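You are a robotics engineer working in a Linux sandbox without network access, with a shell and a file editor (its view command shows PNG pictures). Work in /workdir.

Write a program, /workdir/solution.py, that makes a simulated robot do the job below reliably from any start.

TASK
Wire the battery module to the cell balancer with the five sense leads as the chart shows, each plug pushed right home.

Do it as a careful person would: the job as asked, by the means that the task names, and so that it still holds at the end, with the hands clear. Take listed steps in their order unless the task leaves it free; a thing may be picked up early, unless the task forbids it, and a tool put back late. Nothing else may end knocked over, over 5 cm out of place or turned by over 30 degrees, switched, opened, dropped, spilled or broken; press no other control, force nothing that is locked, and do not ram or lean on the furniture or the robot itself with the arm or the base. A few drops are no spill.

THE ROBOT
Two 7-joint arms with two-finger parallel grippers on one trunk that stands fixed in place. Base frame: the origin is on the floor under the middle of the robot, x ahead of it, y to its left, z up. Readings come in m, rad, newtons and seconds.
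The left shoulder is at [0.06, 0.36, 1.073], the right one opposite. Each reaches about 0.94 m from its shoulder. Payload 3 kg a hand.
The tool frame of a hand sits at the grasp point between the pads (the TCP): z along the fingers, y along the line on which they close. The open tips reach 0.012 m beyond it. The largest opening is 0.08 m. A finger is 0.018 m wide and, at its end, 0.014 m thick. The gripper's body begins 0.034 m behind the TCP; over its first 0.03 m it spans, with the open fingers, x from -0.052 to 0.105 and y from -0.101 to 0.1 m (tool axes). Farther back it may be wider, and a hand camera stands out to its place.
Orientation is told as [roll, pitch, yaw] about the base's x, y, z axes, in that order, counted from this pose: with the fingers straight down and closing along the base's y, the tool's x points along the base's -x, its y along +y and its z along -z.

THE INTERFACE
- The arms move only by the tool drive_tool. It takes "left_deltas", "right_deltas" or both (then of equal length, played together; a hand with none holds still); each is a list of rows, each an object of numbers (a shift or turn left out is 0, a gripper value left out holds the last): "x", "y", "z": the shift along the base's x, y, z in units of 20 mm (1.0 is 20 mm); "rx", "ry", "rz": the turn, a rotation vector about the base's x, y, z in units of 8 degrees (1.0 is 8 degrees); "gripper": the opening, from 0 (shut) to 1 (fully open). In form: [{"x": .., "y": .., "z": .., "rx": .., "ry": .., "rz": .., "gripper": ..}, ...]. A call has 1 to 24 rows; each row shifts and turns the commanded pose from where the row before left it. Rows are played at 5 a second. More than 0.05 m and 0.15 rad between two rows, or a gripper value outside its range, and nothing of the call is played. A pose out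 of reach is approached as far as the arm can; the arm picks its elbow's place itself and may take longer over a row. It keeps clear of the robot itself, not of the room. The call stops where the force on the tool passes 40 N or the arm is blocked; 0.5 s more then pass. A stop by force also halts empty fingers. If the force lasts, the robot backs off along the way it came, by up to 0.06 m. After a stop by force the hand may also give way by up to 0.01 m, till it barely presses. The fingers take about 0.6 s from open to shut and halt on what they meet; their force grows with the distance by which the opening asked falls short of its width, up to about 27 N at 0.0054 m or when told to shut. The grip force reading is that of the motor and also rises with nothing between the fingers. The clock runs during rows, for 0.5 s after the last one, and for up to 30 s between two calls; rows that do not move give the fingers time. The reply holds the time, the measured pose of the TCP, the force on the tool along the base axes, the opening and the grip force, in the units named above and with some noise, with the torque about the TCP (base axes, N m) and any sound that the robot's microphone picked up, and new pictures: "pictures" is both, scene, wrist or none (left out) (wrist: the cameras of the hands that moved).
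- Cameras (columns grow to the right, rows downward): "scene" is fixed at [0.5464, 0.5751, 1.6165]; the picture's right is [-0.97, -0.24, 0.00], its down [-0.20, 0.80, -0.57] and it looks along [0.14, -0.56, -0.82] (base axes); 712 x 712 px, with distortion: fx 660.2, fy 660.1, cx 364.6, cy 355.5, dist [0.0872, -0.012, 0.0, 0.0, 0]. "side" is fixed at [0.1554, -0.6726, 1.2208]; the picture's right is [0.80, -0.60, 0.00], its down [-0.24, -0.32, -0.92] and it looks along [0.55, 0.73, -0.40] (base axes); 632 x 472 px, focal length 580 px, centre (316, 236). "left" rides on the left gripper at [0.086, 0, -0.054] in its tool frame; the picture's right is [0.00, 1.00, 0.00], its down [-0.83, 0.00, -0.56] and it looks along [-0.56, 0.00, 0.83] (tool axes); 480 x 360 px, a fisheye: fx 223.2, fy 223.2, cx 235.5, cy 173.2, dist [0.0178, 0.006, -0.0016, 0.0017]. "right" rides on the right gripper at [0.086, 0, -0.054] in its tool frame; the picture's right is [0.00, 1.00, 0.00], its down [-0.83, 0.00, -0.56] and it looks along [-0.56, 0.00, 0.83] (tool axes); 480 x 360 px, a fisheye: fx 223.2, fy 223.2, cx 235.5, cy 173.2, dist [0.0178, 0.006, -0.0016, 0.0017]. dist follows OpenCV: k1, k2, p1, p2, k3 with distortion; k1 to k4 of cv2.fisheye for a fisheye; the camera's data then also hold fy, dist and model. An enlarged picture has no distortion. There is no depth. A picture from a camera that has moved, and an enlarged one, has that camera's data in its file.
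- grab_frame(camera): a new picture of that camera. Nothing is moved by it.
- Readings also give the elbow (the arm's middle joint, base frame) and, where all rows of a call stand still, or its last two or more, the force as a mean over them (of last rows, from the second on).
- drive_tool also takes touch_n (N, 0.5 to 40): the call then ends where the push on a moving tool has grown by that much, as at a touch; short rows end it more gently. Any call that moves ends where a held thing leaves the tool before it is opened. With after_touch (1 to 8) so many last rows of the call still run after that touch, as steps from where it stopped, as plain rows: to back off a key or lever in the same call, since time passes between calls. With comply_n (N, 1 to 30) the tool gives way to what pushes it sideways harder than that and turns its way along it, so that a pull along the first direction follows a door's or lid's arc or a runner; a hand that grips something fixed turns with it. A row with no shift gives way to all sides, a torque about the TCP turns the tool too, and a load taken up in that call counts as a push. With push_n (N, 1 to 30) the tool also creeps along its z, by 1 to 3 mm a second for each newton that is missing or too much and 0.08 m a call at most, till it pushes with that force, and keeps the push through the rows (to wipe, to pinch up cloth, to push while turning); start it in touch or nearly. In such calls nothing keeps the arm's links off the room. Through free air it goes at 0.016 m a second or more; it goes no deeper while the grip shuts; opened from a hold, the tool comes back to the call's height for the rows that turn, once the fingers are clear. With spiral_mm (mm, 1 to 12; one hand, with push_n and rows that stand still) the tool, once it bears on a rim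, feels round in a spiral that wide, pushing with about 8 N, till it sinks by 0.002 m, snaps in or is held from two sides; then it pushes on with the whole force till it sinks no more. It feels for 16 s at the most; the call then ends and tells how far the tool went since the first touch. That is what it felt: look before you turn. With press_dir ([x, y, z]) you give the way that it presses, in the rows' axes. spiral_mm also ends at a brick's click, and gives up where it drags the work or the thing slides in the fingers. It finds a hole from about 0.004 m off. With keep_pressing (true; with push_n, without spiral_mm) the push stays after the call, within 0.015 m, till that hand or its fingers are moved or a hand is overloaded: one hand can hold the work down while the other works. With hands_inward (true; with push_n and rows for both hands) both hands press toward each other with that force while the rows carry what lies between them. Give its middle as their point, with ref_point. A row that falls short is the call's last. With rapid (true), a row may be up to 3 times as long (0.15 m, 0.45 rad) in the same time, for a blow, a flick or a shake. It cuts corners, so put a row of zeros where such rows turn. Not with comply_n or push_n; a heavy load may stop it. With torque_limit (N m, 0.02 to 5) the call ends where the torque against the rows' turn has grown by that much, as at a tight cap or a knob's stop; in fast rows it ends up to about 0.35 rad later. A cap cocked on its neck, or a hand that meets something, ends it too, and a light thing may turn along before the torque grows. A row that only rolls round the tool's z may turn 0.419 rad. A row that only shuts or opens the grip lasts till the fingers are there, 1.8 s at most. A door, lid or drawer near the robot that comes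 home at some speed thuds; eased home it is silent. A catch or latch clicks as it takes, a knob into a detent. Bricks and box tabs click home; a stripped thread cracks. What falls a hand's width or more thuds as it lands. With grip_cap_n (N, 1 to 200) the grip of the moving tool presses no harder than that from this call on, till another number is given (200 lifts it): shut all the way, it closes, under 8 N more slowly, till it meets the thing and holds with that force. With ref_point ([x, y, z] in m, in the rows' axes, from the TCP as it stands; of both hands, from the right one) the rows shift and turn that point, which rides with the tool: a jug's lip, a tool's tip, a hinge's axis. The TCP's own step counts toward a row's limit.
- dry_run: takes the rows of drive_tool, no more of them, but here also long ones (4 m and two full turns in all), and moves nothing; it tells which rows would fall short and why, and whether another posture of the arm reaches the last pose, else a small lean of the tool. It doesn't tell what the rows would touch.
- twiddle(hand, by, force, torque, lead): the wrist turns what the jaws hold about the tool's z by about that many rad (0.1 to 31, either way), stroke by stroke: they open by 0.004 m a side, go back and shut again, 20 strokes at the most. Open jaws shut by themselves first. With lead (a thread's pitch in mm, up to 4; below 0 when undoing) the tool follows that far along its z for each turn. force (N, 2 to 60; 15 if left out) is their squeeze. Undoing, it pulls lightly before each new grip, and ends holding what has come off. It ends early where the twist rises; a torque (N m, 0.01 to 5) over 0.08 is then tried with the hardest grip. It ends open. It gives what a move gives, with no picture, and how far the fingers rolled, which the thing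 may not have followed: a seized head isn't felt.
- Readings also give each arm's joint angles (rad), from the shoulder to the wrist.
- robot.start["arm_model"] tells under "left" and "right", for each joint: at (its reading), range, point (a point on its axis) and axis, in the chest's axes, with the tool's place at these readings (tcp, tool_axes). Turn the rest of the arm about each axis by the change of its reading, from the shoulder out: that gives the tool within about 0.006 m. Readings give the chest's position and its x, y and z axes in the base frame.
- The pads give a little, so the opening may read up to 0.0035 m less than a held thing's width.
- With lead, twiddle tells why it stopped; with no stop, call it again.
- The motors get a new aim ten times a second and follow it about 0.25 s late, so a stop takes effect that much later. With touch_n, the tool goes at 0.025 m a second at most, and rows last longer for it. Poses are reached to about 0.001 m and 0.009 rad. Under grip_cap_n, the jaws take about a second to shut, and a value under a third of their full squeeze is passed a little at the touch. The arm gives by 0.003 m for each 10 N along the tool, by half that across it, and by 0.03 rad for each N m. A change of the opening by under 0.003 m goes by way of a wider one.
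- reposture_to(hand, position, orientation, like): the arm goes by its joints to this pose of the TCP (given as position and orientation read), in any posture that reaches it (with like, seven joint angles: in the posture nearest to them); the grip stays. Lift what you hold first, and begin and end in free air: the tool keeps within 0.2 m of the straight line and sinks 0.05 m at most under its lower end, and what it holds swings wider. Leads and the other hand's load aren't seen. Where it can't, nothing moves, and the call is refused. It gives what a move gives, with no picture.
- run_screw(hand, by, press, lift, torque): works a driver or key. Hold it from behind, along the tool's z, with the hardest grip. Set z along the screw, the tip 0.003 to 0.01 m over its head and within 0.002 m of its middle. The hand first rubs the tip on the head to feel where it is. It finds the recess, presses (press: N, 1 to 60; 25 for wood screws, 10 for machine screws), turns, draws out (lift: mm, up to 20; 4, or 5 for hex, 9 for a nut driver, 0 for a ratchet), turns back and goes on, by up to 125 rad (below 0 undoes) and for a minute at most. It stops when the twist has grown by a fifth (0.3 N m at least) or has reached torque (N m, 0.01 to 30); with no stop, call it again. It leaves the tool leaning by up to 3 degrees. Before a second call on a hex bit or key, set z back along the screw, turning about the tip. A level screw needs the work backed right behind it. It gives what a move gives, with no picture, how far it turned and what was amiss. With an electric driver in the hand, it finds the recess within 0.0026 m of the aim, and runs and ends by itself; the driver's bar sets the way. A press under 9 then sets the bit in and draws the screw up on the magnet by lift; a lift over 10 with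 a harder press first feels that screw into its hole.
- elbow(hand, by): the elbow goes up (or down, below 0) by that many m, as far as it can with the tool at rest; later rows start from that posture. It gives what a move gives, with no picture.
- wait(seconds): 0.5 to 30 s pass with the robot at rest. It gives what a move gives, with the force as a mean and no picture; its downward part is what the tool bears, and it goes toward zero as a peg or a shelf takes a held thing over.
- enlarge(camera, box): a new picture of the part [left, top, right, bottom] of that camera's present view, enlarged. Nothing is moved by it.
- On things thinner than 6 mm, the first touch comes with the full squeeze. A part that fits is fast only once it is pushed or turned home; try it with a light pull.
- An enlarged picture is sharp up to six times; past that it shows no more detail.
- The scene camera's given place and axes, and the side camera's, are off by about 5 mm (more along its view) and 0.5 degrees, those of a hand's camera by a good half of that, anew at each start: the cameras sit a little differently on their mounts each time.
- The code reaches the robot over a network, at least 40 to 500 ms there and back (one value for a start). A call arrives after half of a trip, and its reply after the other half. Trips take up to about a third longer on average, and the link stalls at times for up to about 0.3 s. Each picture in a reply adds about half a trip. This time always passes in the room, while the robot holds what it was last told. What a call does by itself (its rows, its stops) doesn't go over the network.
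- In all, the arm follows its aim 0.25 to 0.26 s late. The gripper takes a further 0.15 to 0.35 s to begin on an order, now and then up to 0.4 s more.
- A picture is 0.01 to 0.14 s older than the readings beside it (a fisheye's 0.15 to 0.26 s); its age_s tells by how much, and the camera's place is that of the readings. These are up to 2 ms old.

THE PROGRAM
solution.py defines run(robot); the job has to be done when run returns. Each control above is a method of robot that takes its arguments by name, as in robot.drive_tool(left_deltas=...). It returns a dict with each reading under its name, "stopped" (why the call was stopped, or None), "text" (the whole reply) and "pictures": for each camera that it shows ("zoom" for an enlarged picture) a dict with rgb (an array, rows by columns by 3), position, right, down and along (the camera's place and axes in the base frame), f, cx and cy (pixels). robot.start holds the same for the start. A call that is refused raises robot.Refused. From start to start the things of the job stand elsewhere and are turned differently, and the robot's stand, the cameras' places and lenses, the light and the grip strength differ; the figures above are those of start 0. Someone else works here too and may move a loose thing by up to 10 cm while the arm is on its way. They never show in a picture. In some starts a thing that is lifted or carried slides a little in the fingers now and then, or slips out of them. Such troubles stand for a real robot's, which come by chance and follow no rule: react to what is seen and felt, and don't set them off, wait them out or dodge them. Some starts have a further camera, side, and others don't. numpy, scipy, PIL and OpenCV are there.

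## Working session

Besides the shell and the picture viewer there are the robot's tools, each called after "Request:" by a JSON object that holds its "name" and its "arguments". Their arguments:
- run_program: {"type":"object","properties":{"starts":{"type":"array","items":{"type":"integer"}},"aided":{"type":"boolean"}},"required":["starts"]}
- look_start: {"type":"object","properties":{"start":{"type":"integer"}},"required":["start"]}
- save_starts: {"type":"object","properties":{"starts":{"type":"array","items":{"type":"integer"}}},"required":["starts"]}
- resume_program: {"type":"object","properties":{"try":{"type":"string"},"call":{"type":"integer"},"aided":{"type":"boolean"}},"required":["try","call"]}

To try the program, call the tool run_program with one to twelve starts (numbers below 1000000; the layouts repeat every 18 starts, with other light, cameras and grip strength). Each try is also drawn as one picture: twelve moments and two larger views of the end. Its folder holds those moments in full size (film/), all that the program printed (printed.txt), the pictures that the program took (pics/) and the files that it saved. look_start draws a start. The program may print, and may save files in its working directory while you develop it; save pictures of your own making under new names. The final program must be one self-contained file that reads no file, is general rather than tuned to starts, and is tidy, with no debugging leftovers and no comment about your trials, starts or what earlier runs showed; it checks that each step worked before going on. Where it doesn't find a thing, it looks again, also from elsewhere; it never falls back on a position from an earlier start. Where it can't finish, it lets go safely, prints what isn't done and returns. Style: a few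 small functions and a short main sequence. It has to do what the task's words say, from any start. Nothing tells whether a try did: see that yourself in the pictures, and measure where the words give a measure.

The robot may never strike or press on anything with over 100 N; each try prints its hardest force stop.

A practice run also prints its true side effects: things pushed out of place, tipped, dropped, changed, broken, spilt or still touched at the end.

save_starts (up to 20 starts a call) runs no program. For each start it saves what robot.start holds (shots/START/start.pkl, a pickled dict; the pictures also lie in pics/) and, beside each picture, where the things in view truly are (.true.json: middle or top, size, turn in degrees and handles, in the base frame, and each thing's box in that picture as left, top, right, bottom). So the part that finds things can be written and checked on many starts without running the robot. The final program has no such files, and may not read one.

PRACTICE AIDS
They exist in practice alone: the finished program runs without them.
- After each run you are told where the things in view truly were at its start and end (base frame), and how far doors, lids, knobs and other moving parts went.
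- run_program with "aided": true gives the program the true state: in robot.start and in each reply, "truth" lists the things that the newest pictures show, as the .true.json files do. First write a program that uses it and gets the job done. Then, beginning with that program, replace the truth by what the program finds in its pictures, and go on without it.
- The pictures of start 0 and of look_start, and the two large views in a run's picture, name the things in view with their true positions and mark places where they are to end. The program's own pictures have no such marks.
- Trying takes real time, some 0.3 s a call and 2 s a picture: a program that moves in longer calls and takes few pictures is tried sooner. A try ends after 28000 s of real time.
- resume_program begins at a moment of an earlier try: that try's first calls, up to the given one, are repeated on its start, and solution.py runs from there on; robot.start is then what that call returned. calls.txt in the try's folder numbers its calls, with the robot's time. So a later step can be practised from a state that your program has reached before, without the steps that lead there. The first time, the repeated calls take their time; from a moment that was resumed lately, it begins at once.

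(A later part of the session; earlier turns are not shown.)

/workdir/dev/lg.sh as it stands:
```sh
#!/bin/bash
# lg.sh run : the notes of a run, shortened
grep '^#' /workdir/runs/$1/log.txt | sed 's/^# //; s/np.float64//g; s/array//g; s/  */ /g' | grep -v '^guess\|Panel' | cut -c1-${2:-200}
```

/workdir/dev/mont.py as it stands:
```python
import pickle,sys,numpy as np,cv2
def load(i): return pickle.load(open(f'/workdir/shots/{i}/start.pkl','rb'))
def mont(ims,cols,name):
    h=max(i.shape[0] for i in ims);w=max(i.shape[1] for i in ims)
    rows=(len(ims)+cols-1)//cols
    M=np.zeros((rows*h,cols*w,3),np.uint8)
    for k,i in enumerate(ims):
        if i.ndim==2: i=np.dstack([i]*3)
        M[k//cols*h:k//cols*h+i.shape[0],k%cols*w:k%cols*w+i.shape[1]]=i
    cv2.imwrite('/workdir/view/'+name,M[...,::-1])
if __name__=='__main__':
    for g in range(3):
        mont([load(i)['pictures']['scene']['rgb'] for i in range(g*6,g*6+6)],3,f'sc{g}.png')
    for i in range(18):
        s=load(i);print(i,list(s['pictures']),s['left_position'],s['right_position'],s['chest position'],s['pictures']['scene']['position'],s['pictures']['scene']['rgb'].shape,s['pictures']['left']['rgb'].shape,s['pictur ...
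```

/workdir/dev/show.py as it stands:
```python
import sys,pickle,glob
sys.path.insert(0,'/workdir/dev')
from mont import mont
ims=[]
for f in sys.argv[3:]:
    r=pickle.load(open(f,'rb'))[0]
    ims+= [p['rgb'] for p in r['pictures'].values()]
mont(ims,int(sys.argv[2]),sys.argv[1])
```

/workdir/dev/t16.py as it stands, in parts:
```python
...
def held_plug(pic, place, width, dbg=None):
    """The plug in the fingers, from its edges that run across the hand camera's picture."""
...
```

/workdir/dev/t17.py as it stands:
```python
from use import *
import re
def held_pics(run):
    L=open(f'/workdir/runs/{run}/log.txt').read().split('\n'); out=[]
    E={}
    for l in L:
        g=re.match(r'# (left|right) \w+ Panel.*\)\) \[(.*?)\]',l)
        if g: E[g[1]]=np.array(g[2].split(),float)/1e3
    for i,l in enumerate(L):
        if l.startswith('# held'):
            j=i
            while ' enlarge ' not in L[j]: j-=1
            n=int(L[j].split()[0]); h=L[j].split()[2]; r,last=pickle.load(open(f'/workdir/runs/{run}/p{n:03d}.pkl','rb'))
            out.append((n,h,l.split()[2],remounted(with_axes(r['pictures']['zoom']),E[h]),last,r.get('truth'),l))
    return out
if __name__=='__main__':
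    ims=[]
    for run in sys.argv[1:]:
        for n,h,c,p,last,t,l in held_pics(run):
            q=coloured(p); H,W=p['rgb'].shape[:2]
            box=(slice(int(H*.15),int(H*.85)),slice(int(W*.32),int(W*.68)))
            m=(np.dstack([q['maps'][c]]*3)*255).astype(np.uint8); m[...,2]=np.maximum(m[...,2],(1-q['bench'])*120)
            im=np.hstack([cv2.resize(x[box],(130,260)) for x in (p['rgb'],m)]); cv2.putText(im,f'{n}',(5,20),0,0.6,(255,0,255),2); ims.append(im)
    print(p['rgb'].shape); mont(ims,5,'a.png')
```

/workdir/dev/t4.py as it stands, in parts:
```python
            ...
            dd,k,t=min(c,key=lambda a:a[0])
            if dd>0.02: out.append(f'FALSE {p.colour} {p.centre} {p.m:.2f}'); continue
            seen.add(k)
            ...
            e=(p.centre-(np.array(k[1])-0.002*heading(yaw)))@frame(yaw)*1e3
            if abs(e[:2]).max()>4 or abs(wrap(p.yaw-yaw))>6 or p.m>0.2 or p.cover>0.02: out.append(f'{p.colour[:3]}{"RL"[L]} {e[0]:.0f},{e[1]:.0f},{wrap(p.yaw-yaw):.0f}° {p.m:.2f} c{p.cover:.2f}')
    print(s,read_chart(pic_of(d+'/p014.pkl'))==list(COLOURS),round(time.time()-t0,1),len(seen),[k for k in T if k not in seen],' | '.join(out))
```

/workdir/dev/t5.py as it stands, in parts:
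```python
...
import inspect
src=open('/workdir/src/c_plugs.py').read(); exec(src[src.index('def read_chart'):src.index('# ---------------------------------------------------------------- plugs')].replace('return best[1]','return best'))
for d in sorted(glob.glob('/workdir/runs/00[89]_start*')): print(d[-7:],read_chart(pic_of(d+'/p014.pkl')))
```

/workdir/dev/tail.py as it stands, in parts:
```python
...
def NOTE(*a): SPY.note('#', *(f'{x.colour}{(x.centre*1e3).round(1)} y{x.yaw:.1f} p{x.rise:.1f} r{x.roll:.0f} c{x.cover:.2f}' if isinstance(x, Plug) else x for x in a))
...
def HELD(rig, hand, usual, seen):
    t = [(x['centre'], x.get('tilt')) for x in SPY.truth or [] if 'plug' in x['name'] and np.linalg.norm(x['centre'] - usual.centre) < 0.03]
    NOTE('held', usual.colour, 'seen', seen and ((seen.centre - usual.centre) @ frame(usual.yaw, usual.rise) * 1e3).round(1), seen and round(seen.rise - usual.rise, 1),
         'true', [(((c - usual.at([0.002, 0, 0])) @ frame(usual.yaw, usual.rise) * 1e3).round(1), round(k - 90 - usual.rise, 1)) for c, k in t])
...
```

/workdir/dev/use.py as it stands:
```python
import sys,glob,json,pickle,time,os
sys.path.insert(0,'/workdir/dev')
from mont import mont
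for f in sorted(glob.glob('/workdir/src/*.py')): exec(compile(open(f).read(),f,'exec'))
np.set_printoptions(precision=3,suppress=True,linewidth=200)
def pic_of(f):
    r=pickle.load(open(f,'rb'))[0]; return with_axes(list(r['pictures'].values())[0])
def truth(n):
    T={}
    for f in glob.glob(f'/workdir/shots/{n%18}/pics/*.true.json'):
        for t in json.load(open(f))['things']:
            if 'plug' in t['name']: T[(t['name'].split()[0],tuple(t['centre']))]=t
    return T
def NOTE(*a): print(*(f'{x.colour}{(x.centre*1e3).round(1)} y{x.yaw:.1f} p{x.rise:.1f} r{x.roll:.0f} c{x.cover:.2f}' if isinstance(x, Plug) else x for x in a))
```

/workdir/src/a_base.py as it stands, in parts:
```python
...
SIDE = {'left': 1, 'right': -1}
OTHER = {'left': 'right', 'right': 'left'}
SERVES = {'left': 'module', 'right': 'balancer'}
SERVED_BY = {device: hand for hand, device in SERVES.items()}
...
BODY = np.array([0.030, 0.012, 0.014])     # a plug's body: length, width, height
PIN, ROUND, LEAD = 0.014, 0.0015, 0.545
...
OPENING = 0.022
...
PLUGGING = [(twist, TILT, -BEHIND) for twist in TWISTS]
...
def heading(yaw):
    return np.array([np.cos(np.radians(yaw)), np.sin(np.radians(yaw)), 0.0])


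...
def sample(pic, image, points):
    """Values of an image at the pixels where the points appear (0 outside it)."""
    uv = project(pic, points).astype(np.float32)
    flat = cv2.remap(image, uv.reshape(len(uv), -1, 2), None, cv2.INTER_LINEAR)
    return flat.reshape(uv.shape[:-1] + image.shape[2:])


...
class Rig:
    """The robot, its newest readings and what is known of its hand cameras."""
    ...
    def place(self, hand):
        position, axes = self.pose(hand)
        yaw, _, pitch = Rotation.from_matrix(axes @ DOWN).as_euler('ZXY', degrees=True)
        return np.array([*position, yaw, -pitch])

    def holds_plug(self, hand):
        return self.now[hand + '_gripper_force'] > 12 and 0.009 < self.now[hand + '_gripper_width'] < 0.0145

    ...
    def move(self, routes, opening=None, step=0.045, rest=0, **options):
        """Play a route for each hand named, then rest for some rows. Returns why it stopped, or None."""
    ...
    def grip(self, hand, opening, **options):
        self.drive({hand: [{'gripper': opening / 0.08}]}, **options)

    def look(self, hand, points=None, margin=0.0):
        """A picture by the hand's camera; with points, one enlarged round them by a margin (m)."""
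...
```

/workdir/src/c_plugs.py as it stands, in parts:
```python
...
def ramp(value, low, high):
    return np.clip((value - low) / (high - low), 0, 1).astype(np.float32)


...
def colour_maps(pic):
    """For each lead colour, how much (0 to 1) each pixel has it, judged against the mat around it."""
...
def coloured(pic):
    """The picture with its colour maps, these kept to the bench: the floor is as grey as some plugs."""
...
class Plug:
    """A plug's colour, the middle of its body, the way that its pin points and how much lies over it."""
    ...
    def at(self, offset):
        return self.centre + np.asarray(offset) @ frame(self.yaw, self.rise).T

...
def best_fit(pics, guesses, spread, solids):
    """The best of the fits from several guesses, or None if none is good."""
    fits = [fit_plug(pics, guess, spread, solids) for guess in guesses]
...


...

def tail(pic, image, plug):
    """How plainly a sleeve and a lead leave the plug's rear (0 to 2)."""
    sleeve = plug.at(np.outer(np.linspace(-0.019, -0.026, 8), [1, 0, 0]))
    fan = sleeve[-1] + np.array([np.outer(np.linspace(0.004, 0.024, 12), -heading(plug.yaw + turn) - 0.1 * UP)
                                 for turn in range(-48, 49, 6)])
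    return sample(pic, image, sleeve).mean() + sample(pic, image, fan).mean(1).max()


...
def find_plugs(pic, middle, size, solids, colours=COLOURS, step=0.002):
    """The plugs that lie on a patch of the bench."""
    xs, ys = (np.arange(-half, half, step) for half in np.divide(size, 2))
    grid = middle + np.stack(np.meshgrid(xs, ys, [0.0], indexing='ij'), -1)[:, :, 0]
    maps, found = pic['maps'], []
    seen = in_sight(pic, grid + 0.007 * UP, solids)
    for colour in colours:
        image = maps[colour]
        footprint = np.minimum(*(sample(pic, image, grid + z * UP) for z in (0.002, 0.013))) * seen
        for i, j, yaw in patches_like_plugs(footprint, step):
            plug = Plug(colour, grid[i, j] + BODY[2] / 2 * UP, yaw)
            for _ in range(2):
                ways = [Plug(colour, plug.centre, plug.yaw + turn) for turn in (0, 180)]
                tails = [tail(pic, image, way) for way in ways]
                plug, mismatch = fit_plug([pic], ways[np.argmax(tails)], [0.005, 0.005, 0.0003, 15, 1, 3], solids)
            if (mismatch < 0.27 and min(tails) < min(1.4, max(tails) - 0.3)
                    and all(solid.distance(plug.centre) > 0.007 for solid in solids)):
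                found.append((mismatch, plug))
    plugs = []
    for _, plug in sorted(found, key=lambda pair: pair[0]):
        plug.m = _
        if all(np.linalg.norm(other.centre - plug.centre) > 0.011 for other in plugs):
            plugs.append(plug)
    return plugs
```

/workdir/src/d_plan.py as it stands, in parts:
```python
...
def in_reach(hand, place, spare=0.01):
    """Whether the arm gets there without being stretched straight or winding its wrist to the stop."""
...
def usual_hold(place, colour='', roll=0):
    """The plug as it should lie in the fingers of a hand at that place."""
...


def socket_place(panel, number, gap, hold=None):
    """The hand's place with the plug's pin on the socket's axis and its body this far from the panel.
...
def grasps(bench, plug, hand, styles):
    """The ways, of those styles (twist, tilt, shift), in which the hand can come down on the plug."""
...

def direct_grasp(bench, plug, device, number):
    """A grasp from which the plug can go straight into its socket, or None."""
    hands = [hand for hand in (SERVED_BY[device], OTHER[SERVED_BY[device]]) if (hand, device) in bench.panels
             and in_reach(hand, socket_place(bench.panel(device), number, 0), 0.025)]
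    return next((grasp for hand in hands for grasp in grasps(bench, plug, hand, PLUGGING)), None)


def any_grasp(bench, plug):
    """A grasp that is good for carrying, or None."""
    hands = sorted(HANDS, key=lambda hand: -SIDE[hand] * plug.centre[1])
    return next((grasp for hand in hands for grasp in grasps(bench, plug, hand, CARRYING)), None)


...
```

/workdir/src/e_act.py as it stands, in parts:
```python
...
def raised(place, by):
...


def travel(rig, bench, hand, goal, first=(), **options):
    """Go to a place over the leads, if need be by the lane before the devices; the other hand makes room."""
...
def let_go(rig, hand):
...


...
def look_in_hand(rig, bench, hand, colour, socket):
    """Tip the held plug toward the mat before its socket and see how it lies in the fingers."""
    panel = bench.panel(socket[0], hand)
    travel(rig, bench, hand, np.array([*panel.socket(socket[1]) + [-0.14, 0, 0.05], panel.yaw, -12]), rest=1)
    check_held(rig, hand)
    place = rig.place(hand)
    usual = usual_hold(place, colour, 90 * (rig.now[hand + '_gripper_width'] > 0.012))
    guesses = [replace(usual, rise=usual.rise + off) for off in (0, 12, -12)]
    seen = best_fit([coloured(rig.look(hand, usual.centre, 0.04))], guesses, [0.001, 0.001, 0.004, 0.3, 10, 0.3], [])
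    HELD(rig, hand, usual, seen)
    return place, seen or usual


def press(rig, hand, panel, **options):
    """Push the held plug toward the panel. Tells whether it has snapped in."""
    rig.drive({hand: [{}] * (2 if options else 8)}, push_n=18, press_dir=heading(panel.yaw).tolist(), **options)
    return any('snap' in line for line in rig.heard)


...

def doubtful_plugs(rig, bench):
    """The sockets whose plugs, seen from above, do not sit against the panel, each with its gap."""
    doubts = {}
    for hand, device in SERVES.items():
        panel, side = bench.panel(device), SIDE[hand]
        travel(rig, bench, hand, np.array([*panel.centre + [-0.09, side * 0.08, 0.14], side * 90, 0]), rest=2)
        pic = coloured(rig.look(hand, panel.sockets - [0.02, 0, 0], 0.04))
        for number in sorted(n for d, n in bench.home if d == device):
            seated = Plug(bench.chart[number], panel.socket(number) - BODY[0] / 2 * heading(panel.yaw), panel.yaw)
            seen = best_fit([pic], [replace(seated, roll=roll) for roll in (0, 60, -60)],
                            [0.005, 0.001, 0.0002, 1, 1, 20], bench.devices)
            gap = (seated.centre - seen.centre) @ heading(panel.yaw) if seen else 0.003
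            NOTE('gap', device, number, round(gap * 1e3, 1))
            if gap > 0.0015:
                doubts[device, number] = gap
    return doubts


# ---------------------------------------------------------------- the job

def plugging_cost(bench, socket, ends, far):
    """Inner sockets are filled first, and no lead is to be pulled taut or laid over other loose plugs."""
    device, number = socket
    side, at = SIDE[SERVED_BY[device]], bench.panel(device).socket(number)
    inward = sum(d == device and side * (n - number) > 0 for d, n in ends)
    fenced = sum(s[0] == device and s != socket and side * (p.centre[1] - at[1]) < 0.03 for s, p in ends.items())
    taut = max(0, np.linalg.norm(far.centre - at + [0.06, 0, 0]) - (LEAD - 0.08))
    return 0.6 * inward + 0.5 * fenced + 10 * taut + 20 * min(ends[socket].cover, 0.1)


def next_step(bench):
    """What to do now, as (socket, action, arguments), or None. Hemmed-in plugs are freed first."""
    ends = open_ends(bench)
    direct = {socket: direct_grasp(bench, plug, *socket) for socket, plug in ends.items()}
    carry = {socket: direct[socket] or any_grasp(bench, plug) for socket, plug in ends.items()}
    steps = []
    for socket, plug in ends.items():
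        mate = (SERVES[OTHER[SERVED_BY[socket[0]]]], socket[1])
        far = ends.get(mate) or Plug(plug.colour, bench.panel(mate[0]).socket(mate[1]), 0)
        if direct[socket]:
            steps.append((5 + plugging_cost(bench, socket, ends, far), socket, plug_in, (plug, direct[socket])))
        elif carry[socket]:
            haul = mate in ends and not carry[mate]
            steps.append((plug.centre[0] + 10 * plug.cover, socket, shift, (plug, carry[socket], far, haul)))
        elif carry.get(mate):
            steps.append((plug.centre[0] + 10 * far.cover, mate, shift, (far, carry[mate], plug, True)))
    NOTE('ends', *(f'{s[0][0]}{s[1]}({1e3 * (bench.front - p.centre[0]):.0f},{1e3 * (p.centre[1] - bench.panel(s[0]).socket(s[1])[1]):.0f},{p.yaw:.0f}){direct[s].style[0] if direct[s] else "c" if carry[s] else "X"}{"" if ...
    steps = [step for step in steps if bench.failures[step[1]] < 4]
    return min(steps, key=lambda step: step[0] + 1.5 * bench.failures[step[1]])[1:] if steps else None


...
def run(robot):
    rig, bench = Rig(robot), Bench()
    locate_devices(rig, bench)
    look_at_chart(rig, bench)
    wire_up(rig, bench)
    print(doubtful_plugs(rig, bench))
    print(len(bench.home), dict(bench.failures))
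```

```bash
cd /workdir/dev; cat > t19.py <<'E'
from use import *
from t17 import held_pics
def in_hand(pic, usual, height):
    mat, steps = colour_maps(pic)['mat'], np.arange(-0.008, 0.016, 0.0002)
    def edge(x, y, way):
        line = usual.at([[x, y, way * (height / 2 + s)] for s in steps])
        return steps[np.argmax(sample(pic, mat, line) > 0.5)]
    nose, rear = edge(0.0145, 0, 1), -min(edge(-0.0145, y, -1) for y in (-0.004, 0.004))
    return nose, rear
for run in sys.argv[1:]:
    for n,h,c,p,last,t,l in held_pics(run):
        rig=Rig.__new__(Rig); rig.now=last; place=rig.place(h)
        rolled=last[h+'_gripper_width']>0.012
        usual=usual_hold(place,c,90*rolled)
        a,b=in_hand(p,usual,0.012 if rolled else 0.014)
        print(n,c,rolled,round(a*1e3,1),round(b*1e3,1),'-> %.1f %.1f'%((a+b)*500,np.degrees((a-b)/0.029)),l.split('true')[1].replace('array','').replace('np.float64',''))
E
python3 t19.py 012_start55 012_start57; python3 show.py a.png 3 ../runs/00[89]_start3[06]/p014.pkl ../runs/00[89]_start31/p014.pkl
```

```text
103 black False -5.6 0.6 -> -2.5 -12.2  [(([-0.8, -0.6, -1.8]), (-11.7))]
127 white False 5.0 2.0 -> 3.5 5.9  [(([ 2.9, -0.3,  2.6]), (10.9))]
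146 yellow False -0.8 -1.2 -> -1.0 0.8  [(([-0.9, -0.4,  1.4]), (0.3))]
163 blue False 6.4 0.2 -> 3.3 12.2  [(([-0. , -0.3,  5.1]), (16.2))]
185 red False -1.4 -0.4 -> -0.9 -2.0  [(([-2.4, -0.6,  1.4]), (-3.9))]
207 blue False 2.6 0.6 -> 1.6 4.0  [(([ 0.5, -0.1,  2.3]), (7.1))]
225 yellow False -4.8 -0.4 -> -2.6 -8.7  [(([-2.1, -0.2, -2.1]), (-10.2))]
247 red True -5.6 -2.6 -> -4.1 -5.9  [(([-2.1, -0. , -3.3]), (-7.8))]
265 white False 6.2 0.6 -> 3.4 11.1  [(([ 1.6, -0.3,  1.6]), (12.0))]
282 black True 2.4 4.0 -> 3.2 -3.2  [(([4.6, 0.2, 1.6]), (1.8))]
70 black False -3.6 1.8 -> -0.9 -10.7  [(([-3.7, -0.1, -0.8]), (-11.2))]
91 white False 4.6 1.6 -> 3.1 5.9  [(([-1.7, -0.2,  3.1]), (9.2))]
110 yellow True 1.4 0.2 -> 0.8 2.4  [(([-2.4,  0.6,  1.3]), (2.8))]
128 blue False 7.4 2.0 -> 4.7 10.7  [(([-0. , -0.4,  4.6]), (14.9))]
151 red True -2.8 -0.6 -> -1.7 -4.3  [(([-4.3,  0.5, -1.5]), (-6.1))]
173 blue False 2.6 0.2 -> 1.4 4.7  [(([0.6, 0.2, 0.5]), (7.0))]
220 white False -7.4 -3.8 -> -5.6 -7.1  [(([-1. , -0.4, -6.6]), (-9.8))]
255 black False -4.8 -0.8 -> -2.8 -7.9  [(([-0.7, -0.5, -3.5]), (-6.9))]
273 red False 3.4 -0.2 -> 1.6 7.1  [(([1.4, 0.2, 0.2]), (11.0))]
```

View /workdir/view/a.png

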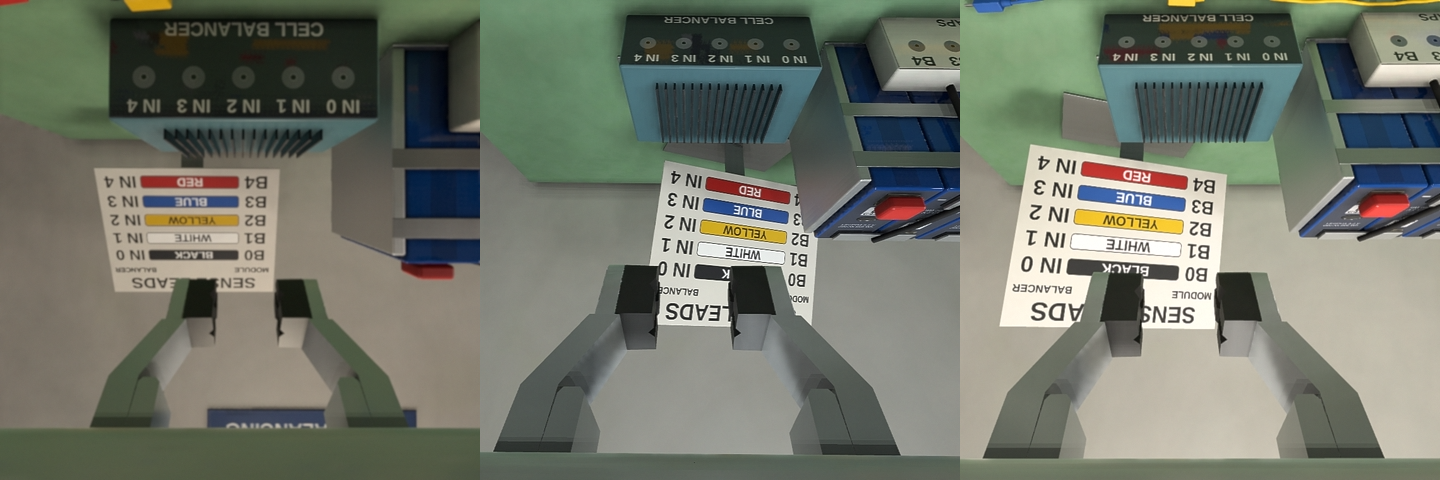

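```bash
cd /workdir && python3 - <<'E'
s=open('src/c_plugs.py').read()
s=s.replace("        plug.m = _\n","")
s=s.replace('''def tail(pic''','''def held_plug(pic, usual):
    """The plug in the fingers, from where the mat shows above its nose and below its rear."""
    mat, steps = colour_maps(pic)['mat'], np.arange(-0.008, 0.016, 0.0002)

    def edge(x, y, way):
        line = usual.at([[x, y, way * (BODY[1 if usual.roll else 2] / 2 + step)] for step in steps])
        return steps[np.argmax(np.r_[sample(pic, mat, line)[:-1], 1] > 0.5)]

    nose, rear = edge(0.0145, 0, 1), -min(edge(-0.0145, y, -1) for y in (-0.004, 0.004))
    if max(abs(nose), abs(rear)) > 0.012:
        return usual
    return replace(usual, centre=usual.at([0, 0, (nose + rear) / 2]), rise=usual.rise + np.degrees((nose - rear) / 0.024))


def tail(pic''')
open('src/c_plugs.py','w').write(s)
s=open('src/e_act.py').read()
a=s.index("    guesses = [replace(usual, rise"); b=s.index("def press(")
s=s[:a]+'''    seen = held_plug(rig.look(hand, usual.centre, 0.04), usual)
    HELD(rig, hand, usual, seen)
    return place, seen


'''+s[b:]
a=s.index("def doubtful_plugs"); b=s.index("# ---------------------------------------------------------------- the job")
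s=s[:a]+'''def doubtful_plugs(rig, bench):
    """The sockets whose plugs, seen from above, stand out from the others or are not there."""
    doubts = []
    for hand, device in SERVES.items():
        panel, gaps = bench.panel(device), {}
        travel(rig, bench, hand, np.array([*panel.centre + [-0.09, 0, 0.14], SIDE[hand] * 90, 0]), rest=2)
        pic = coloured(rig.look(hand, panel.sockets - [0.02, 0, 0], 0.04))
        for number in sorted(n for d, n in bench.home if d == device):
            seated = Plug(bench.chart[number], panel.socket(number) - BODY[0] / 2 * heading(panel.yaw), panel.yaw)
            seen = best_fit([pic], [replace(seated, roll=roll) for roll in (0, 60, -60)],
                            [0.005, 0.001, 0.0002, 1, 1, 20], bench.devices)
            gaps[number] = (seated.centre - seen.centre) @ heading(panel.yaw) if seen else PIN
        NOTE('gaps', device, {n: round(float(g) * 1e3, 1) for n, g in gaps.items()})
        doubts += [(device, number) for number, gap in gaps.items()
                   if gap > 0.0012 + min(np.median(list(gaps.values())), 0.003)]
    return doubts


def press_again(rig, bench, socket):
    """Take hold of a plug in its socket and push it home once more."""
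    device, number = socket
    hand = hands_for(bench, device, number)[0]
    panel = bench.panel(device, hand)
    place = socket_place(panel, number, 0.002)
    travel(rig, bench, hand, raised(place, 0.03), opening=OPENING + 0.002, rest=1)
    rig.move({hand: [place]}, touch_n=6)
    rig.grip(hand, 0)
    if rig.holds_plug(hand):
        press(rig, hand, panel)
    else:
        bench.home.discard(socket)
    let_go(rig, hand)


'''+s[b:]
s=s.replace("return 0.6 * inward + 0.5 * fenced + 10 * taut + 20 * min(ends[socket].cover, 0.1)","return 0.6 * inward + 0.5 * fenced + 10 * taut")
s=s.replace("""steps.append((plug.centre[0] + 10 * plug.cover, socket""","""steps.append((plug.centre[0], socket""").replace("plug.centre[0] + 10 * far.cover","plug.centre[0]")
s=s.replace("""    return min(steps, key=lambda step: step[0] + 1.5 * bench.failures[step[1]])[1:] if steps else None""",
"""    return min(steps, default=[None], key=lambda step: step[0] + 4 * bench.failures[step[1]]
               + 10 * ramp(step[3][0].cover, 0.02, 0.1))[1:] if steps else None""")
s=s.replace("""    print(doubtful_plugs(rig, bench))
""","""    for _ in range(2):
        doubts = doubtful_plugs(rig, bench)
        for socket in doubts:
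            press_again(rig, bench, socket)
        if not doubts:
            break
    print(doubts)
""")
open('src/e_act.py','w').write(s)
s=open('src/d_plan.py').read()
a=s.index("def direct_grasp"); b=s.index("def any_grasp")
s=s[:a]+'''def hands_for(bench, device, number):
    """The hands that can work at a socket."""
    return [hand for hand in (SERVED_BY[device], OTHER[SERVED_BY[device]]) if (hand, device) in bench.panels
            and in_reach(hand, socket_place(bench.panel(device), number, 0), 0.025)]


def direct_grasp(bench, plug, socket):
    """A grasp from which the plug can go straight into its socket, or None."""
    return next((grasp for hand in hands_for(bench, *socket) for grasp in grasps(bench, plug, hand, PLUGGING)), None)


'''+s[b:]
open('src/d_plan.py','w').write(s)
s=open('src/e_act.py').read()
s=s.replace("direct_grasp(bench, plug, *socket)","direct_grasp(bench, plug, socket)")
open('src/e_act.py','w').write(s)
E
sed -i 's/ {p.m:.2f}//; s/ or p.m>0.2//' dev/t4.py; ./mk.sh
```

```text
(no output)
```

Request:
{"name": "run_program", "arguments": {"starts": [58,61,62,67,71,54], "aided": true}}

```text
start 58: the program ran to its end; ended at 693 s after 345 calls; force stops 0; side effects: none; picture: runs/013_start58/film.png
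truly, at the start (base frame, m): black sense lead middle [0.76, 0.265, 0.742]; black plug middle [0.772, 0.537, 0.747], turned 177.0 degrees; black plug middle [0.747, -0.006, 0.747], turned 177.0 degrees; white sense lead middle [0.628, 0.211, 0.742]; white plug middle [0.622, 0.483, 0.747], turned -179.0 degrees; white plug middle [0.635, -0.061, 0.747], turned -179.0 degrees; yellow sense lead middle [0.723, 0.188, 0.742]; yellow plug middle [0.726, 0.458, 0.747], turned -179.0 degrees; yellow plug middle [0.722, -0.082, 0.747], turned 176.0 degrees; blue sense lead middle [0.704, 0.001, 0.744]; blue plug middle [0.746, 0.266, 0.747], turned -178.0 degrees; blue plug middle [0.655, -0.265, 0.747], turned 171.0 degrees; red sense lead middle [0.696, 0.032, 0.742]; red plug middle [0.699, 0.3, 0.747], turned -178.0 degrees; red plug middle [0.701, -0.236, 0.747], turned 179.0 degrees
truly, at the end (base frame, m): black sense lead middle [0.655, 0.237, 0.757]; black plug middle [0.76, 0.355, 0.79], turned -77.0 degrees; black plug middle [0.76, 0.055, 0.79], turned -90.0 degrees; white sense lead middle [0.646, 0.159, 0.756]; white plug middle [0.76, 0.315, 0.79], turned 90.0 degrees; white plug middle [0.76, 0.015, 0.79], turned -90.0 degrees; yellow sense lead middle [0.636, 0.138, 0.751]; yellow plug middle [0.76, 0.275, 0.79], turned 90.0 degrees; yellow plug middle [0.701, -0.089, 0.747], turned -168.0 degrees; blue sense lead middle [0.69, 0.107, 0.76]; blue plug middle [0.76, 0.235, 0.79], turned -90.0 degrees; blue plug middle [0.76, -0.065, 0.79], turned -84.0 degrees; red sense lead middle [0.637, 0.056, 0.765]; red plug middle [0.76, 0.195, 0.79], turned -66.0 degrees; red plug middle [0.76, -0.105, 0.79], turned -127.0 degrees; wiring chart middle [1.049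, -0.143, 0.902], turned -74.0 degrees
[('module', 3)]
9 {('balancer', 0): 1}

start 61: the program ran to its end; ended at 478 s after 255 calls; force stops 0; side effects: none; picture: runs/013_start61/film.png
truly, at the start (base frame, m): black sense lead middle [0.658, 0.273, 0.742]; black plug middle [0.656, 0.545, 0.747], turned -180.0 degrees; black plug middle [0.66, 0.001, 0.747], turned -180.0 degrees; white sense lead middle [0.581, 0.275, 0.742]; white plug middle [0.577, 0.547, 0.747], turned -179.0 degrees; white plug middle [0.585, 0.003, 0.747], turned -175.0 degrees; yellow sense lead middle [0.742, 0.27, 0.743]; yellow plug middle [0.777, 0.537, 0.747], turned 160.0 degrees; yellow plug middle [0.714, 0.0, 0.747], turned 173.0 degrees; blue sense lead middle [0.605, 0.153, 0.742]; blue plug middle [0.619, 0.425, 0.747], turned 177.0 degrees; blue plug middle [0.587, -0.118, 0.747], turned 175.0 degrees; red sense lead middle [0.713, 0.152, 0.742]; red plug middle [0.697, 0.424, 0.747], turned -177.0 degrees; red plug middle [0.729, -0.119, 0.747], turned -177.0 degrees
truly, at the end (base frame, m): black sense lead middle [0.641, 0.292, 0.757]; black plug middle [0.76, 0.455, 0.79], turned 90.0 degrees; black plug middle [0.76, 0.155, 0.79], turned -90.0 degrees; white sense lead middle [0.64, 0.259, 0.76]; white plug middle [0.76, 0.415, 0.79], turned 90.0 degrees; white plug middle [0.76, 0.115, 0.79], turned -90.0 degrees; yellow sense lead middle [0.65, 0.241, 0.757]; yellow plug middle [0.76, 0.375, 0.79], turned 90.0 degrees; yellow plug middle [0.76, 0.075, 0.79], turned -90.0 degrees; blue sense lead middle [0.642, 0.169, 0.762]; blue plug middle [0.76, 0.335, 0.79], turned 90.0 degrees; blue plug middle [0.76, 0.035, 0.79], turned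 -90.0 degrees; red sense lead middle [0.644, 0.127, 0.758]; red plug middle [0.76, 0.295, 0.79], turned 90.0 degrees; red plug middle [0.76, -0.005, 0.79], turned -90.0 degrees; wiring chart middle [1.059, 0.015, 0.902], turned -69.0 degrees
[]
10 {}

start 62: the program ran to its end; ended at 515 s after 270 calls; force stops 0; side effects: none; picture: runs/013_start62/film.png
truly, at the start (base frame, m): black sense lead middle [0.71, 0.349, 0.743]; black plug middle [0.754, 0.617, 0.747], turned 170.0 degrees; black plug middle [0.663, 0.082, 0.747], turned 171.0 degrees; white sense lead middle [0.613, 0.298, 0.742]; white plug middle [0.642, 0.568, 0.747], turned 174.0 degrees; white plug middle [0.585, 0.029, 0.747], turned 174.0 degrees; yellow sense lead middle [0.751, 0.267, 0.742]; yellow plug middle [0.777, 0.538, 0.747], turned 172.0 degrees; yellow plug middle [0.727, -0.004, 0.747], turned 175.0 degrees; blue sense lead middle [0.623, 0.23, 0.743]; blue plug middle [0.601, 0.5, 0.747], turned -177.0 degrees; blue plug middle [0.642, -0.04, 0.747], turned -176.0 degrees; red sense lead middle [0.691, 0.217, 0.742]; red plug middle [0.697, 0.485, 0.747], turned 178.0 degrees; red plug middle [0.688, -0.051, 0.747], turned 179.0 degrees
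truly, at the end (base frame, m): black sense lead middle [0.638, 0.31, 0.759]; black plug middle [0.76, 0.455, 0.79], turned 90.0 degrees; black plug middle [0.76, 0.155, 0.79], turned -90.0 degrees; white sense lead middle [0.644, 0.283, 0.758]; white plug middle [0.76, 0.415, 0.79], turned 90.0 degrees; white plug middle [0.76, 0.115, 0.79], turned -90.0 degrees; yellow sense lead middle [0.636, 0.227, 0.764]; yellow plug middle [0.76, 0.375, 0.79], turned 90.0 degrees; yellow plug middle [0.76, 0.075, 0.79], turned -90.0 degrees; blue sense lead middle [0.656, 0.217, 0.756]; blue plug middle [0.76, 0.335, 0.79], turned 90.0 degrees; blue plug middle [0.76, 0.035, 0.79], turned -90.0 degrees; red sense lead middle [0.574, 0.231, 0.677]; red plug middle [0.76, 0.295, 0.79], turned 91.0 degrees; red plug middle [0.52, 0.209, 0.45], turned 121.0 degrees; wiring chart middle [1.072, 0.011, 0.902], turned -109.0 degrees
[]
9 {}

start 67: the program ran to its end; ended at 687 s after 322 calls; force stops 0; side effects: none; picture: runs/013_start67/film.png
truly, at the start (base frame, m): black sense lead middle [0.674, 0.227, 0.742]; black plug middle [0.689, 0.499, 0.747], turned 177.0 degrees; black plug middle [0.659, -0.045, 0.747], turned 177.0 degrees; white sense lead middle [0.605, 0.235, 0.742]; white plug middle [0.606, 0.507, 0.747], turned 180.0 degrees; white plug middle [0.603, -0.037, 0.747], turned 180.0 degrees; yellow sense lead middle [0.76, 0.225, 0.742]; yellow plug middle [0.771, 0.497, 0.747], turned 178.0 degrees; yellow plug middle [0.75, -0.046, 0.747], turned 177.0 degrees; blue sense lead middle [0.746, 0.01, 0.743]; blue plug middle [0.734, 0.281, 0.747], turned -169.0 degrees; blue plug middle [0.757, -0.262, 0.747], turned -177.0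 degrees; red sense lead middle [0.736, 0.145, 0.742]; red plug middle [0.754, 0.416, 0.747], turned 178.0 degrees; red plug middle [0.713, -0.126, 0.747], turned 176.0 degrees; wiring chart middle [1.006, -0.128, 0.902], turned -108.0 degrees
truly, at the end (base frame, m): black sense lead middle [0.642, 0.198, 0.759]; black plug middle [0.76, 0.355, 0.79], turned 90.0 degrees; black plug middle [0.76, 0.055, 0.79], turned -91.0 degrees; white sense lead middle [0.643, 0.16, 0.759]; white plug middle [0.76, 0.315, 0.79], turned 90.0 degrees; white plug middle [0.76, 0.015, 0.79], turned -90.0 degrees; yellow sense lead middle [0.649, 0.142, 0.766]; yellow plug middle [0.76, 0.275, 0.79], turned -80.0 degrees; yellow plug middle [0.76, -0.025, 0.79], turned -115.0 degrees; blue sense lead middle [0.641, 0.081, 0.762]; blue plug middle [0.76, 0.235, 0.79], turned 87.0 degrees; blue plug middle [0.76, -0.065, 0.79], turned 79.0 degrees; red sense lead middle [0.653, 0.066, 0.768]; red plug middle [0.76, 0.195, 0.79], turned 90.0 degrees; red plug middle [0.76, -0.105, 0.79], turned 82.0 degrees; wiring chart middle [1.006, -0.128, 0.902], turned -108.0 degrees
[('balancer', 0)]
10 {('balancer', 2): 1}

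start 71: the program ran to its end; ended at 651 s after 333 calls; force stops 0; side effects: none; picture: runs/013_start71/film.png
truly, at the start (base frame, m): black sense lead middle [0.645, 0.266, 0.742]; black plug middle [0.635, 0.538, 0.747], turned -178.0 degrees; black plug middle [0.655, -0.006, 0.747], turned -178.0 degrees; white sense lead middle [0.576, 0.313, 0.742]; white plug middle [0.586, 0.585, 0.747], turned 178.0 degrees; white plug middle [0.566, 0.041, 0.747], turned 178.0 degrees; yellow sense lead middle [0.714, 0.271, 0.742]; yellow plug middle [0.706, 0.543, 0.747], turned -174.0 degrees; yellow plug middle [0.722, 0.0, 0.747], turned -178.0 degrees; blue sense lead middle [0.676, 0.116, 0.742]; blue plug middle [0.669, 0.388, 0.747], turned -179.0 degrees; blue plug middle [0.683, -0.155, 0.747], turned -179.0 degrees; red sense lead middle [0.73, 0.14, 0.744]; red plug middle [0.648, 0.396, 0.748], turned -155.0 degrees; red plug middle [0.771, -0.128, 0.747], turned -172.0 degrees
truly, at the end (base frame, m): black sense lead middle [0.656, 0.273, 0.756]; black plug middle [0.76, 0.455, 0.79], turned 90.0 degrees; black plug middle [0.76, 0.155, 0.79], turned -90.0 degrees; white sense lead middle [0.658, 0.229, 0.761]; white plug middle [0.76, 0.415, 0.79], turned 91.0 degrees; white plug middle [0.76, 0.115, 0.79], turned -90.0 degrees; yellow sense lead middle [0.644, 0.247, 0.758]; yellow plug middle [0.76, 0.375, 0.79], turned 90.0 degrees; yellow plug middle [0.76, 0.075, 0.789], turned -90.0 degrees; blue sense lead middle [0.638, 0.181, 0.757]; blue plug middle [0.76, 0.335, 0.79], turned 90.0 degrees; blue plug middle [0.76, 0.035, 0.79], turned -90.0 degrees; red sense lead middle [0.648, 0.128, 0.757]; red plug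 middle [0.76, 0.295, 0.79], turned 90.0 degrees; red plug middle [0.76, -0.005, 0.79], turned -90.0 degrees; wiring chart middle [1.048, -0.023, 0.902], turned -93.0 degrees
[('module', 4), ('balancer', 1)]
10 {('balancer', 2): 1}

start 54: the program ran to its end; ended at 560 s after 262 calls; force stops 0; side effects: none; picture: runs/013_start54/film.png
truly, at the start (base frame, m): black sense lead middle [0.662, 0.113, 0.743]; black plug middle [0.657, 0.384, 0.747], turned -178.0 degrees; black plug middle [0.722, -0.145, 0.752], turned -148.0 degrees; white sense lead middle [0.569, -0.017, 0.742]; white plug middle [0.562, 0.255, 0.747], turned -179.0 degrees; white plug middle [0.575, -0.289, 0.747], turned -179.0 degrees; yellow sense lead middle [0.726, 0.069, 0.742]; yellow plug middle [0.731, 0.341, 0.747], turned 179.0 degrees; yellow plug middle [0.72, -0.203, 0.747], turned 179.0 degrees; blue sense lead middle [0.663, -0.123, 0.742]; blue plug middle [0.625, 0.146, 0.747], turned -172.0 degrees; blue plug middle [0.701, -0.392, 0.747], turned -172.0 degrees; red sense lead middle [0.674, -0.02, 0.743]; red plug middle [0.693, 0.249, 0.747], turned 175.0 degrees; red plug middle [0.646, -0.288, 0.747], turned 175.0 degrees
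truly, at the end (base frame, m): black sense lead middle [0.648, 0.123, 0.754]; black plug middle [0.76, 0.255, 0.79], turned 90.0 degrees; black plug middle [0.76, -0.045, 0.79], turned -90.0 degrees; white sense lead middle [0.638, 0.059, 0.762]; white plug middle [0.76, 0.215, 0.79], turned 90.0 degrees; white plug middle [0.76, -0.085, 0.79], turned -90.0 degrees; yellow sense lead middle [0.638, 0.033, 0.762]; yellow plug middle [0.76, 0.175, 0.79], turned 90.0 degrees; yellow plug middle [0.76, -0.125, 0.79], turned -90.0 degrees; blue sense lead middle [0.661, -0.04, 0.756]; blue plug middle [0.76, 0.135, 0.79], turned 90.0 degrees; blue plug middle [0.76, -0.165, 0.79], turned -90.0 degrees; red sense lead middle [0.679, -0.031, 0.757]; red plug middle [0.76, 0.095, 0.79], turned 90.0 degrees; red plug middle [0.76, -0.205, 0.79], turned -90.0 degrees; wiring chart middle [1.06, -0.077, 0.902], turned -111.0 degrees
[]
10 {}
```

```bash
cd /workdir; cat dev/sv.py; dev/lg.sh 013_start58 230 | grep -v '^fit\|^true\|^truth\|^held\|^depth '; echo ======; dev/lg.sh 013_start62 230 | grep -v '^fit\|^true\|^truth\|^held\|^depth '
```

```text
"""sv.py run out first last : surveys side by side, turned so that the robot is at the bottom"""
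import sys,pickle,re,cv2,numpy as np
sys.path.insert(0,'/workdir/dev')
from mont import mont
d='/workdir/runs/'+sys.argv[1]; L=open(d+'/log.txt').read().split('\n')
ns=[int(l.split()[0]) for l,m in zip(L,L[1:]) if 'grab_frame left' in l and 'grab_frame right' in m][1:]
ims=[]
for n in ns[int(sys.argv[2]):int(sys.argv[3])]:
    a=[list(pickle.load(open(f'{d}/p{k:03d}.pkl','rb'))[0]['pictures'].values())[0]['rgb'][20:240][::-1,::-1] for k in (n,n+1)]
    im=np.ascontiguousarray(np.hstack(a)); cv2.putText(im,str(n),(5,20),0,0.7,(255,255,0),2); ims.append(im)
mont(ims,2,'a.png'); print(ns)
ends m0(4,178,87)-15 b0(23,-61,-93)X m1(151,166,92)0 b1(135,-74,-89)0 m2(48,180,90)c b2(49,-55,-93)X m3(26,27,92)X b3(116,-198,-99)0 m4(73,102,90)X b4(70,-129,-90)0
STEP ('balancer', 4) shift right (0, 18.0, -0.005) (True,)
haul [([ 0.5496, 0.0969, 1.1903, -70. , 0. ]), ([ 0.5496, 0.0269, 1.1903, -70. , 0. ])] [0.6683 0.2469 0.7472]
ends m0(4,178,85)-15 b0(23,-61,-91)X m1(151,167,92)0 b1(135,-73,-88)0 m2(48,181,90)c b2(49,-55,-93)X m3(101,-9,37)X/0.19 b3(116,-197,-99)0 m4(115,44,63)X b4(182,-133,-82)0
STEP ('balancer', 4) shift right (0, 18.0, -0.005) (True,)
haul [([ 0.5074, 0.0786, 1.2057, -70. , 0. ]), ([ 0.5074, 0.0136, 1.2057, -70. , 0. ])] [0.6264 0.1986 0.7473]
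ends m0(11,8,81)X b0(23,-61,-93)X m1(151,166,92)0 b1(135,-74,-89)0 m2(48,180,91)c b2(49,-55,-94)X m3(117,-6,53)-28 b3(116,-198,-99)0 m4(149,20,61)-28 b4(173,-201,-68)0
STEP ('module', 2) shift left (0, -20, 0.004) (True,)
haul [([ 0.5528, 0.0575, 1.2059, 70. , -20.3415]), ([ 0.5528, 0.1675, 1.2059, 70. , -20.3415])] [ 0.6708 -0.0181 0.7471]
ends m0(7,-101,-88)X b0(22,-61,-92)X m1(151,166,92)0 b1(135,-74,-88)c m2(177,152,74)0 b2(106,-24,-63)c m3(116,-5,54)-28 b3(116,-198,-99)0 m4(149,20,61)-28 b4(173,-202,-68)0
STEP ('balancer', 1) shift right (0, 0, 0.011) (False,)
ends m0(9,-63,83)X b0(22,-57,86)X m1(151,162,92)0 b1(199,-47,-72)0 m2(178,154,68)0 b2(105,-21,-57)0 m3(116,-4,55)-15 b3(116,-198,-99)0 m4(150,20,57)-15 b4(173,-202,-66)0
STEP ('module', 4) plug_in left (-15, 18.0, -0.005) ()
depth2 [-4.3502 -0.7848 -0.8203 -0.0544 3.6005] False
depth2 [ 0.8348 -0.4849 -0.3197 -0.0383 3.0849] True
ends m0(4,177,85)c b0(22,-61,-93)X m1(151,162,92)0 b1(193,-54,-94)0 m2(178,154,68)0 b2(106,-25,-46)0 b3(121,-151,-86)0 b4(177,-145,-62)0
STEP ('module', 0) shift left (0, 0, 0.004) (True,)
haul [([ 0.5528, 0.0898, 1.2059, 70. , 0. ]), ([ 0.5528, 0.2598, 1.2059, 70. , 0. ])] [0.671 0.0742 0.7471]
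ends m0(121,224,83)0 b0(91,51,-31)15 m1(151,162,91)0 b1(193,-56,-95)0 m2(178,154,68)0 b2(106,-26,-45)0 m3(40,-93,-137)c b3(121,-151,-85)0 b4(177,-145,-61)0
STEP ('module', 3) shift left (152, 27, 0.004) (False,)
ends m0(121,224,83)0 b0(91,51,-31)15 m1(151,162,91)0 b1(193,-55,-95)0 m2(178,154,68)0 b2(106,-26,-45)0 m3(157,-70,-12)0 b3(129,-142,-84)0 b4(177,-144,-59)0
STEP ('module', 3) plug_in left (0, 18.0, -0.005) ()
ends b0(84,53,-32)28/0.14 m1(151,162,90)0 b1(193,-55,-96)0 m2(178,154,69)0 b2(106,-25,-46)0 b3(131,-76,-88)0 b4(177,-144,-59)0
STEP ('module', 2) plug_in left (0, 18.0, -0.005) ()
ends m0(120,223,86)0 b0(84,52,-32)28/0.14 m1(151,162,91)0 b1(193,-55,-95)0 b2(106,-25,-46)0 b3(130,-76,-88)0 b4(177,-144,-59)0
STEP ('module', 1) plug_in left (0, 18.0, -0.005) ()
ends m0(106,212,117)0 b0(84,52,-31)28/0.14 b1(193,-55,-95)0 b2(106,-25,-46)0 b3(131,-76,-88)0 b4(177,-144,-59)0
STEP ('module', 0) plug_in left (0, 18.0, -0.005) ()
ends b0(84,52,-33)28/0.14 b1(192,-55,-96)0 b2(106,-25,-46)0 b3(130,-76,-88)0 b4(177,-144,-59)0
STEP ('balancer', 1) plug_in right (0, 18.0, -0.005) ()
ends b0(83,50,-16)15/0.15 b2(86,-41,-84)X b3(130,-77,-88)0 b4(178,-141,-63)0
STEP ('balancer', 3) plug_in right (0, 18.0, -0.005) ()
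ends b0(81,50,-15)15/0.12 b2(85,-41,-85)X b4(177,-141,-63)0
STEP ('balancer', 4) plug_in right (0, 18.0, -0.005) ()
ends b0(81,49,-15)15/0.11 b2(86,-42,-85)X/0.07
STEP ('balancer', 0) plug_in right (15, 18.0, -0.005) ()
TROUBLE a lead lies over the plug
ends b0(82,49,-16)15/0.13 b2(86,-41,-85)X/0.07
STEP ('balancer', 0) plug_in right (15, 18.0, -0.005) ()
ends b2(70,-63,-78)X
gaps module {0: -0.4, 1: 0.6, 2: 0.7, 3: 14.0, 4: 0.5}
gaps balancer {0: -0.3, 1: 0.7, 3: 0.1, 4: 0.1}
gaps module {0: -0.3, 1: 0.6, 2: 0.8, 3: 14.0, 4: 0.7}
gaps balancer {0: -0.6, 1: 0.3, 3: -0.1, 4: -0.2}
======
ends m0(21,157,80)c b0(109,-73,-99)15 m1(131,151,84)0 b1(187,-84,-96)0 m2(-2,159,79)X b2(45,-77,-96)c m3(172,163,93)0 b3(131,-74,-86)0 m4(77,186,87)c b4(84,-45,-89)c
STEP ('balancer', 4) shift right (0, -32, 0.004) (False,)
ends m0(21,157,80)c b0(110,-71,-89)0 m1(131,151,83)0 b1(186,-82,-102)0 m2(-2,159,79)X b2(45,-77,-95)c m3(172,163,93)0 b3(131,-74,-85)0 m4(77,188,85)c
STEP ('module', 4) shift left (15, -32, 0.004) (False,)
ends m0(22,153,81)c b0(110,-70,-88)0 m1(131,151,83)0 b1(186,-82,-102)0 m2(-2,159,79)X b2(45,-77,-96)c m3(172,162,92)0 b3(131,-74,-85)0 m4(120,138,104)0
STEP ('balancer', 2) shift right (-28, -42, 0.004) (True,)
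haul [([ 0.5524, 0.2758, 1.1264, -70. , -41.7487]), ([ 0.5524, 0.0308, 1.1264, -70. , -41.7487])] [0.6719 0.3491 0.7481]
ends m0(21,153,80)c b0(110,-70,-87)0 m1(131,151,83)0 b1(186,-83,-102)0 m2(72,-55,52)-15 b2(170,-209,-76)0 m3(171,163,93)0 b3(131,-74,-86)0 m4(120,138,103)0
STEP ('module', 0) shift left (0, 0, 0.004) (False,)
ends m0(199,93,80)0 b0(110,-68,-93)0 m1(131,152,83)0 b1(186,-83,-102)0 m2(77,-51,58)-15 b2(170,-209,-76)0 m3(171,162,92)0 b3(131,-74,-85)0 m4(119,138,104)0
STEP ('balancer', 0) plug_in left (0, 18.0, -0.005) ()
ends m0(203,99,100)0 m1(131,151,83)0 b1(186,-83,-102)0 m2(107,-56,65)0 b2(170,-209,-75)0 m3(172,162,91)0 b3(130,-74,-85)0 m4(117,137,103)0
STEP ('balancer', 1) plug_in left (0, 18.0, -0.005) ()
ends m0(202,99,100)0 m1(131,147,84)0 m2(107,-55,64)0 b2(170,-209,-75)0 m3(172,163,92)0 b3(131,-74,-85)0 m4(116,137,103)0
STEP ('balancer', 2) plug_in right (0, 18.0, -0.005) ()
ends m0(203,99,100)0 m1(131,148,84)0 m2(109,-54,62)0 m3(172,163,92)0 b3(131,-74,-85)0 m4(117,138,103)0
STEP ('balancer', 3) plug_in right (0, 18.0, -0.005) ()
ends m0(202,99,100)0 m1(131,148,84)0 m2(109,-54,59)0 m3(172,163,93)0 m4(116,138,103)0
STEP ('module', 4) plug_in left (0, 18.0, -0.005) ()
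ends m0(214,122,99)0 m1(131,147,84)0 m2(162,-114,-14)0 m3(172,163,96)0
STEP ('module', 3) plug_in left (0, 18.0, -0.005) ()
ends m0(215,122,99)0 m1(132,147,84)0 m2(161,-110,-8)0
STEP ('module', 2) plug_in left (0, 18.0, -0.005) ()
ends m0(219,73,69)0 m1(131,147,84)0
STEP ('module', 1) plug_in left (0, 18.0, -0.005) ()
ends m0(219,73,69)0
STEP ('module', 0) plug_in left (0, 18.0, -0.005) ()
ends
gaps module {0: -0.8, 1: -0.4, 2: -0.2, 3: -0.2, 4: -0.0}
gaps balancer {0: -0.9, 1: -0.1, 2: -0.2, 3: -0.5}
```

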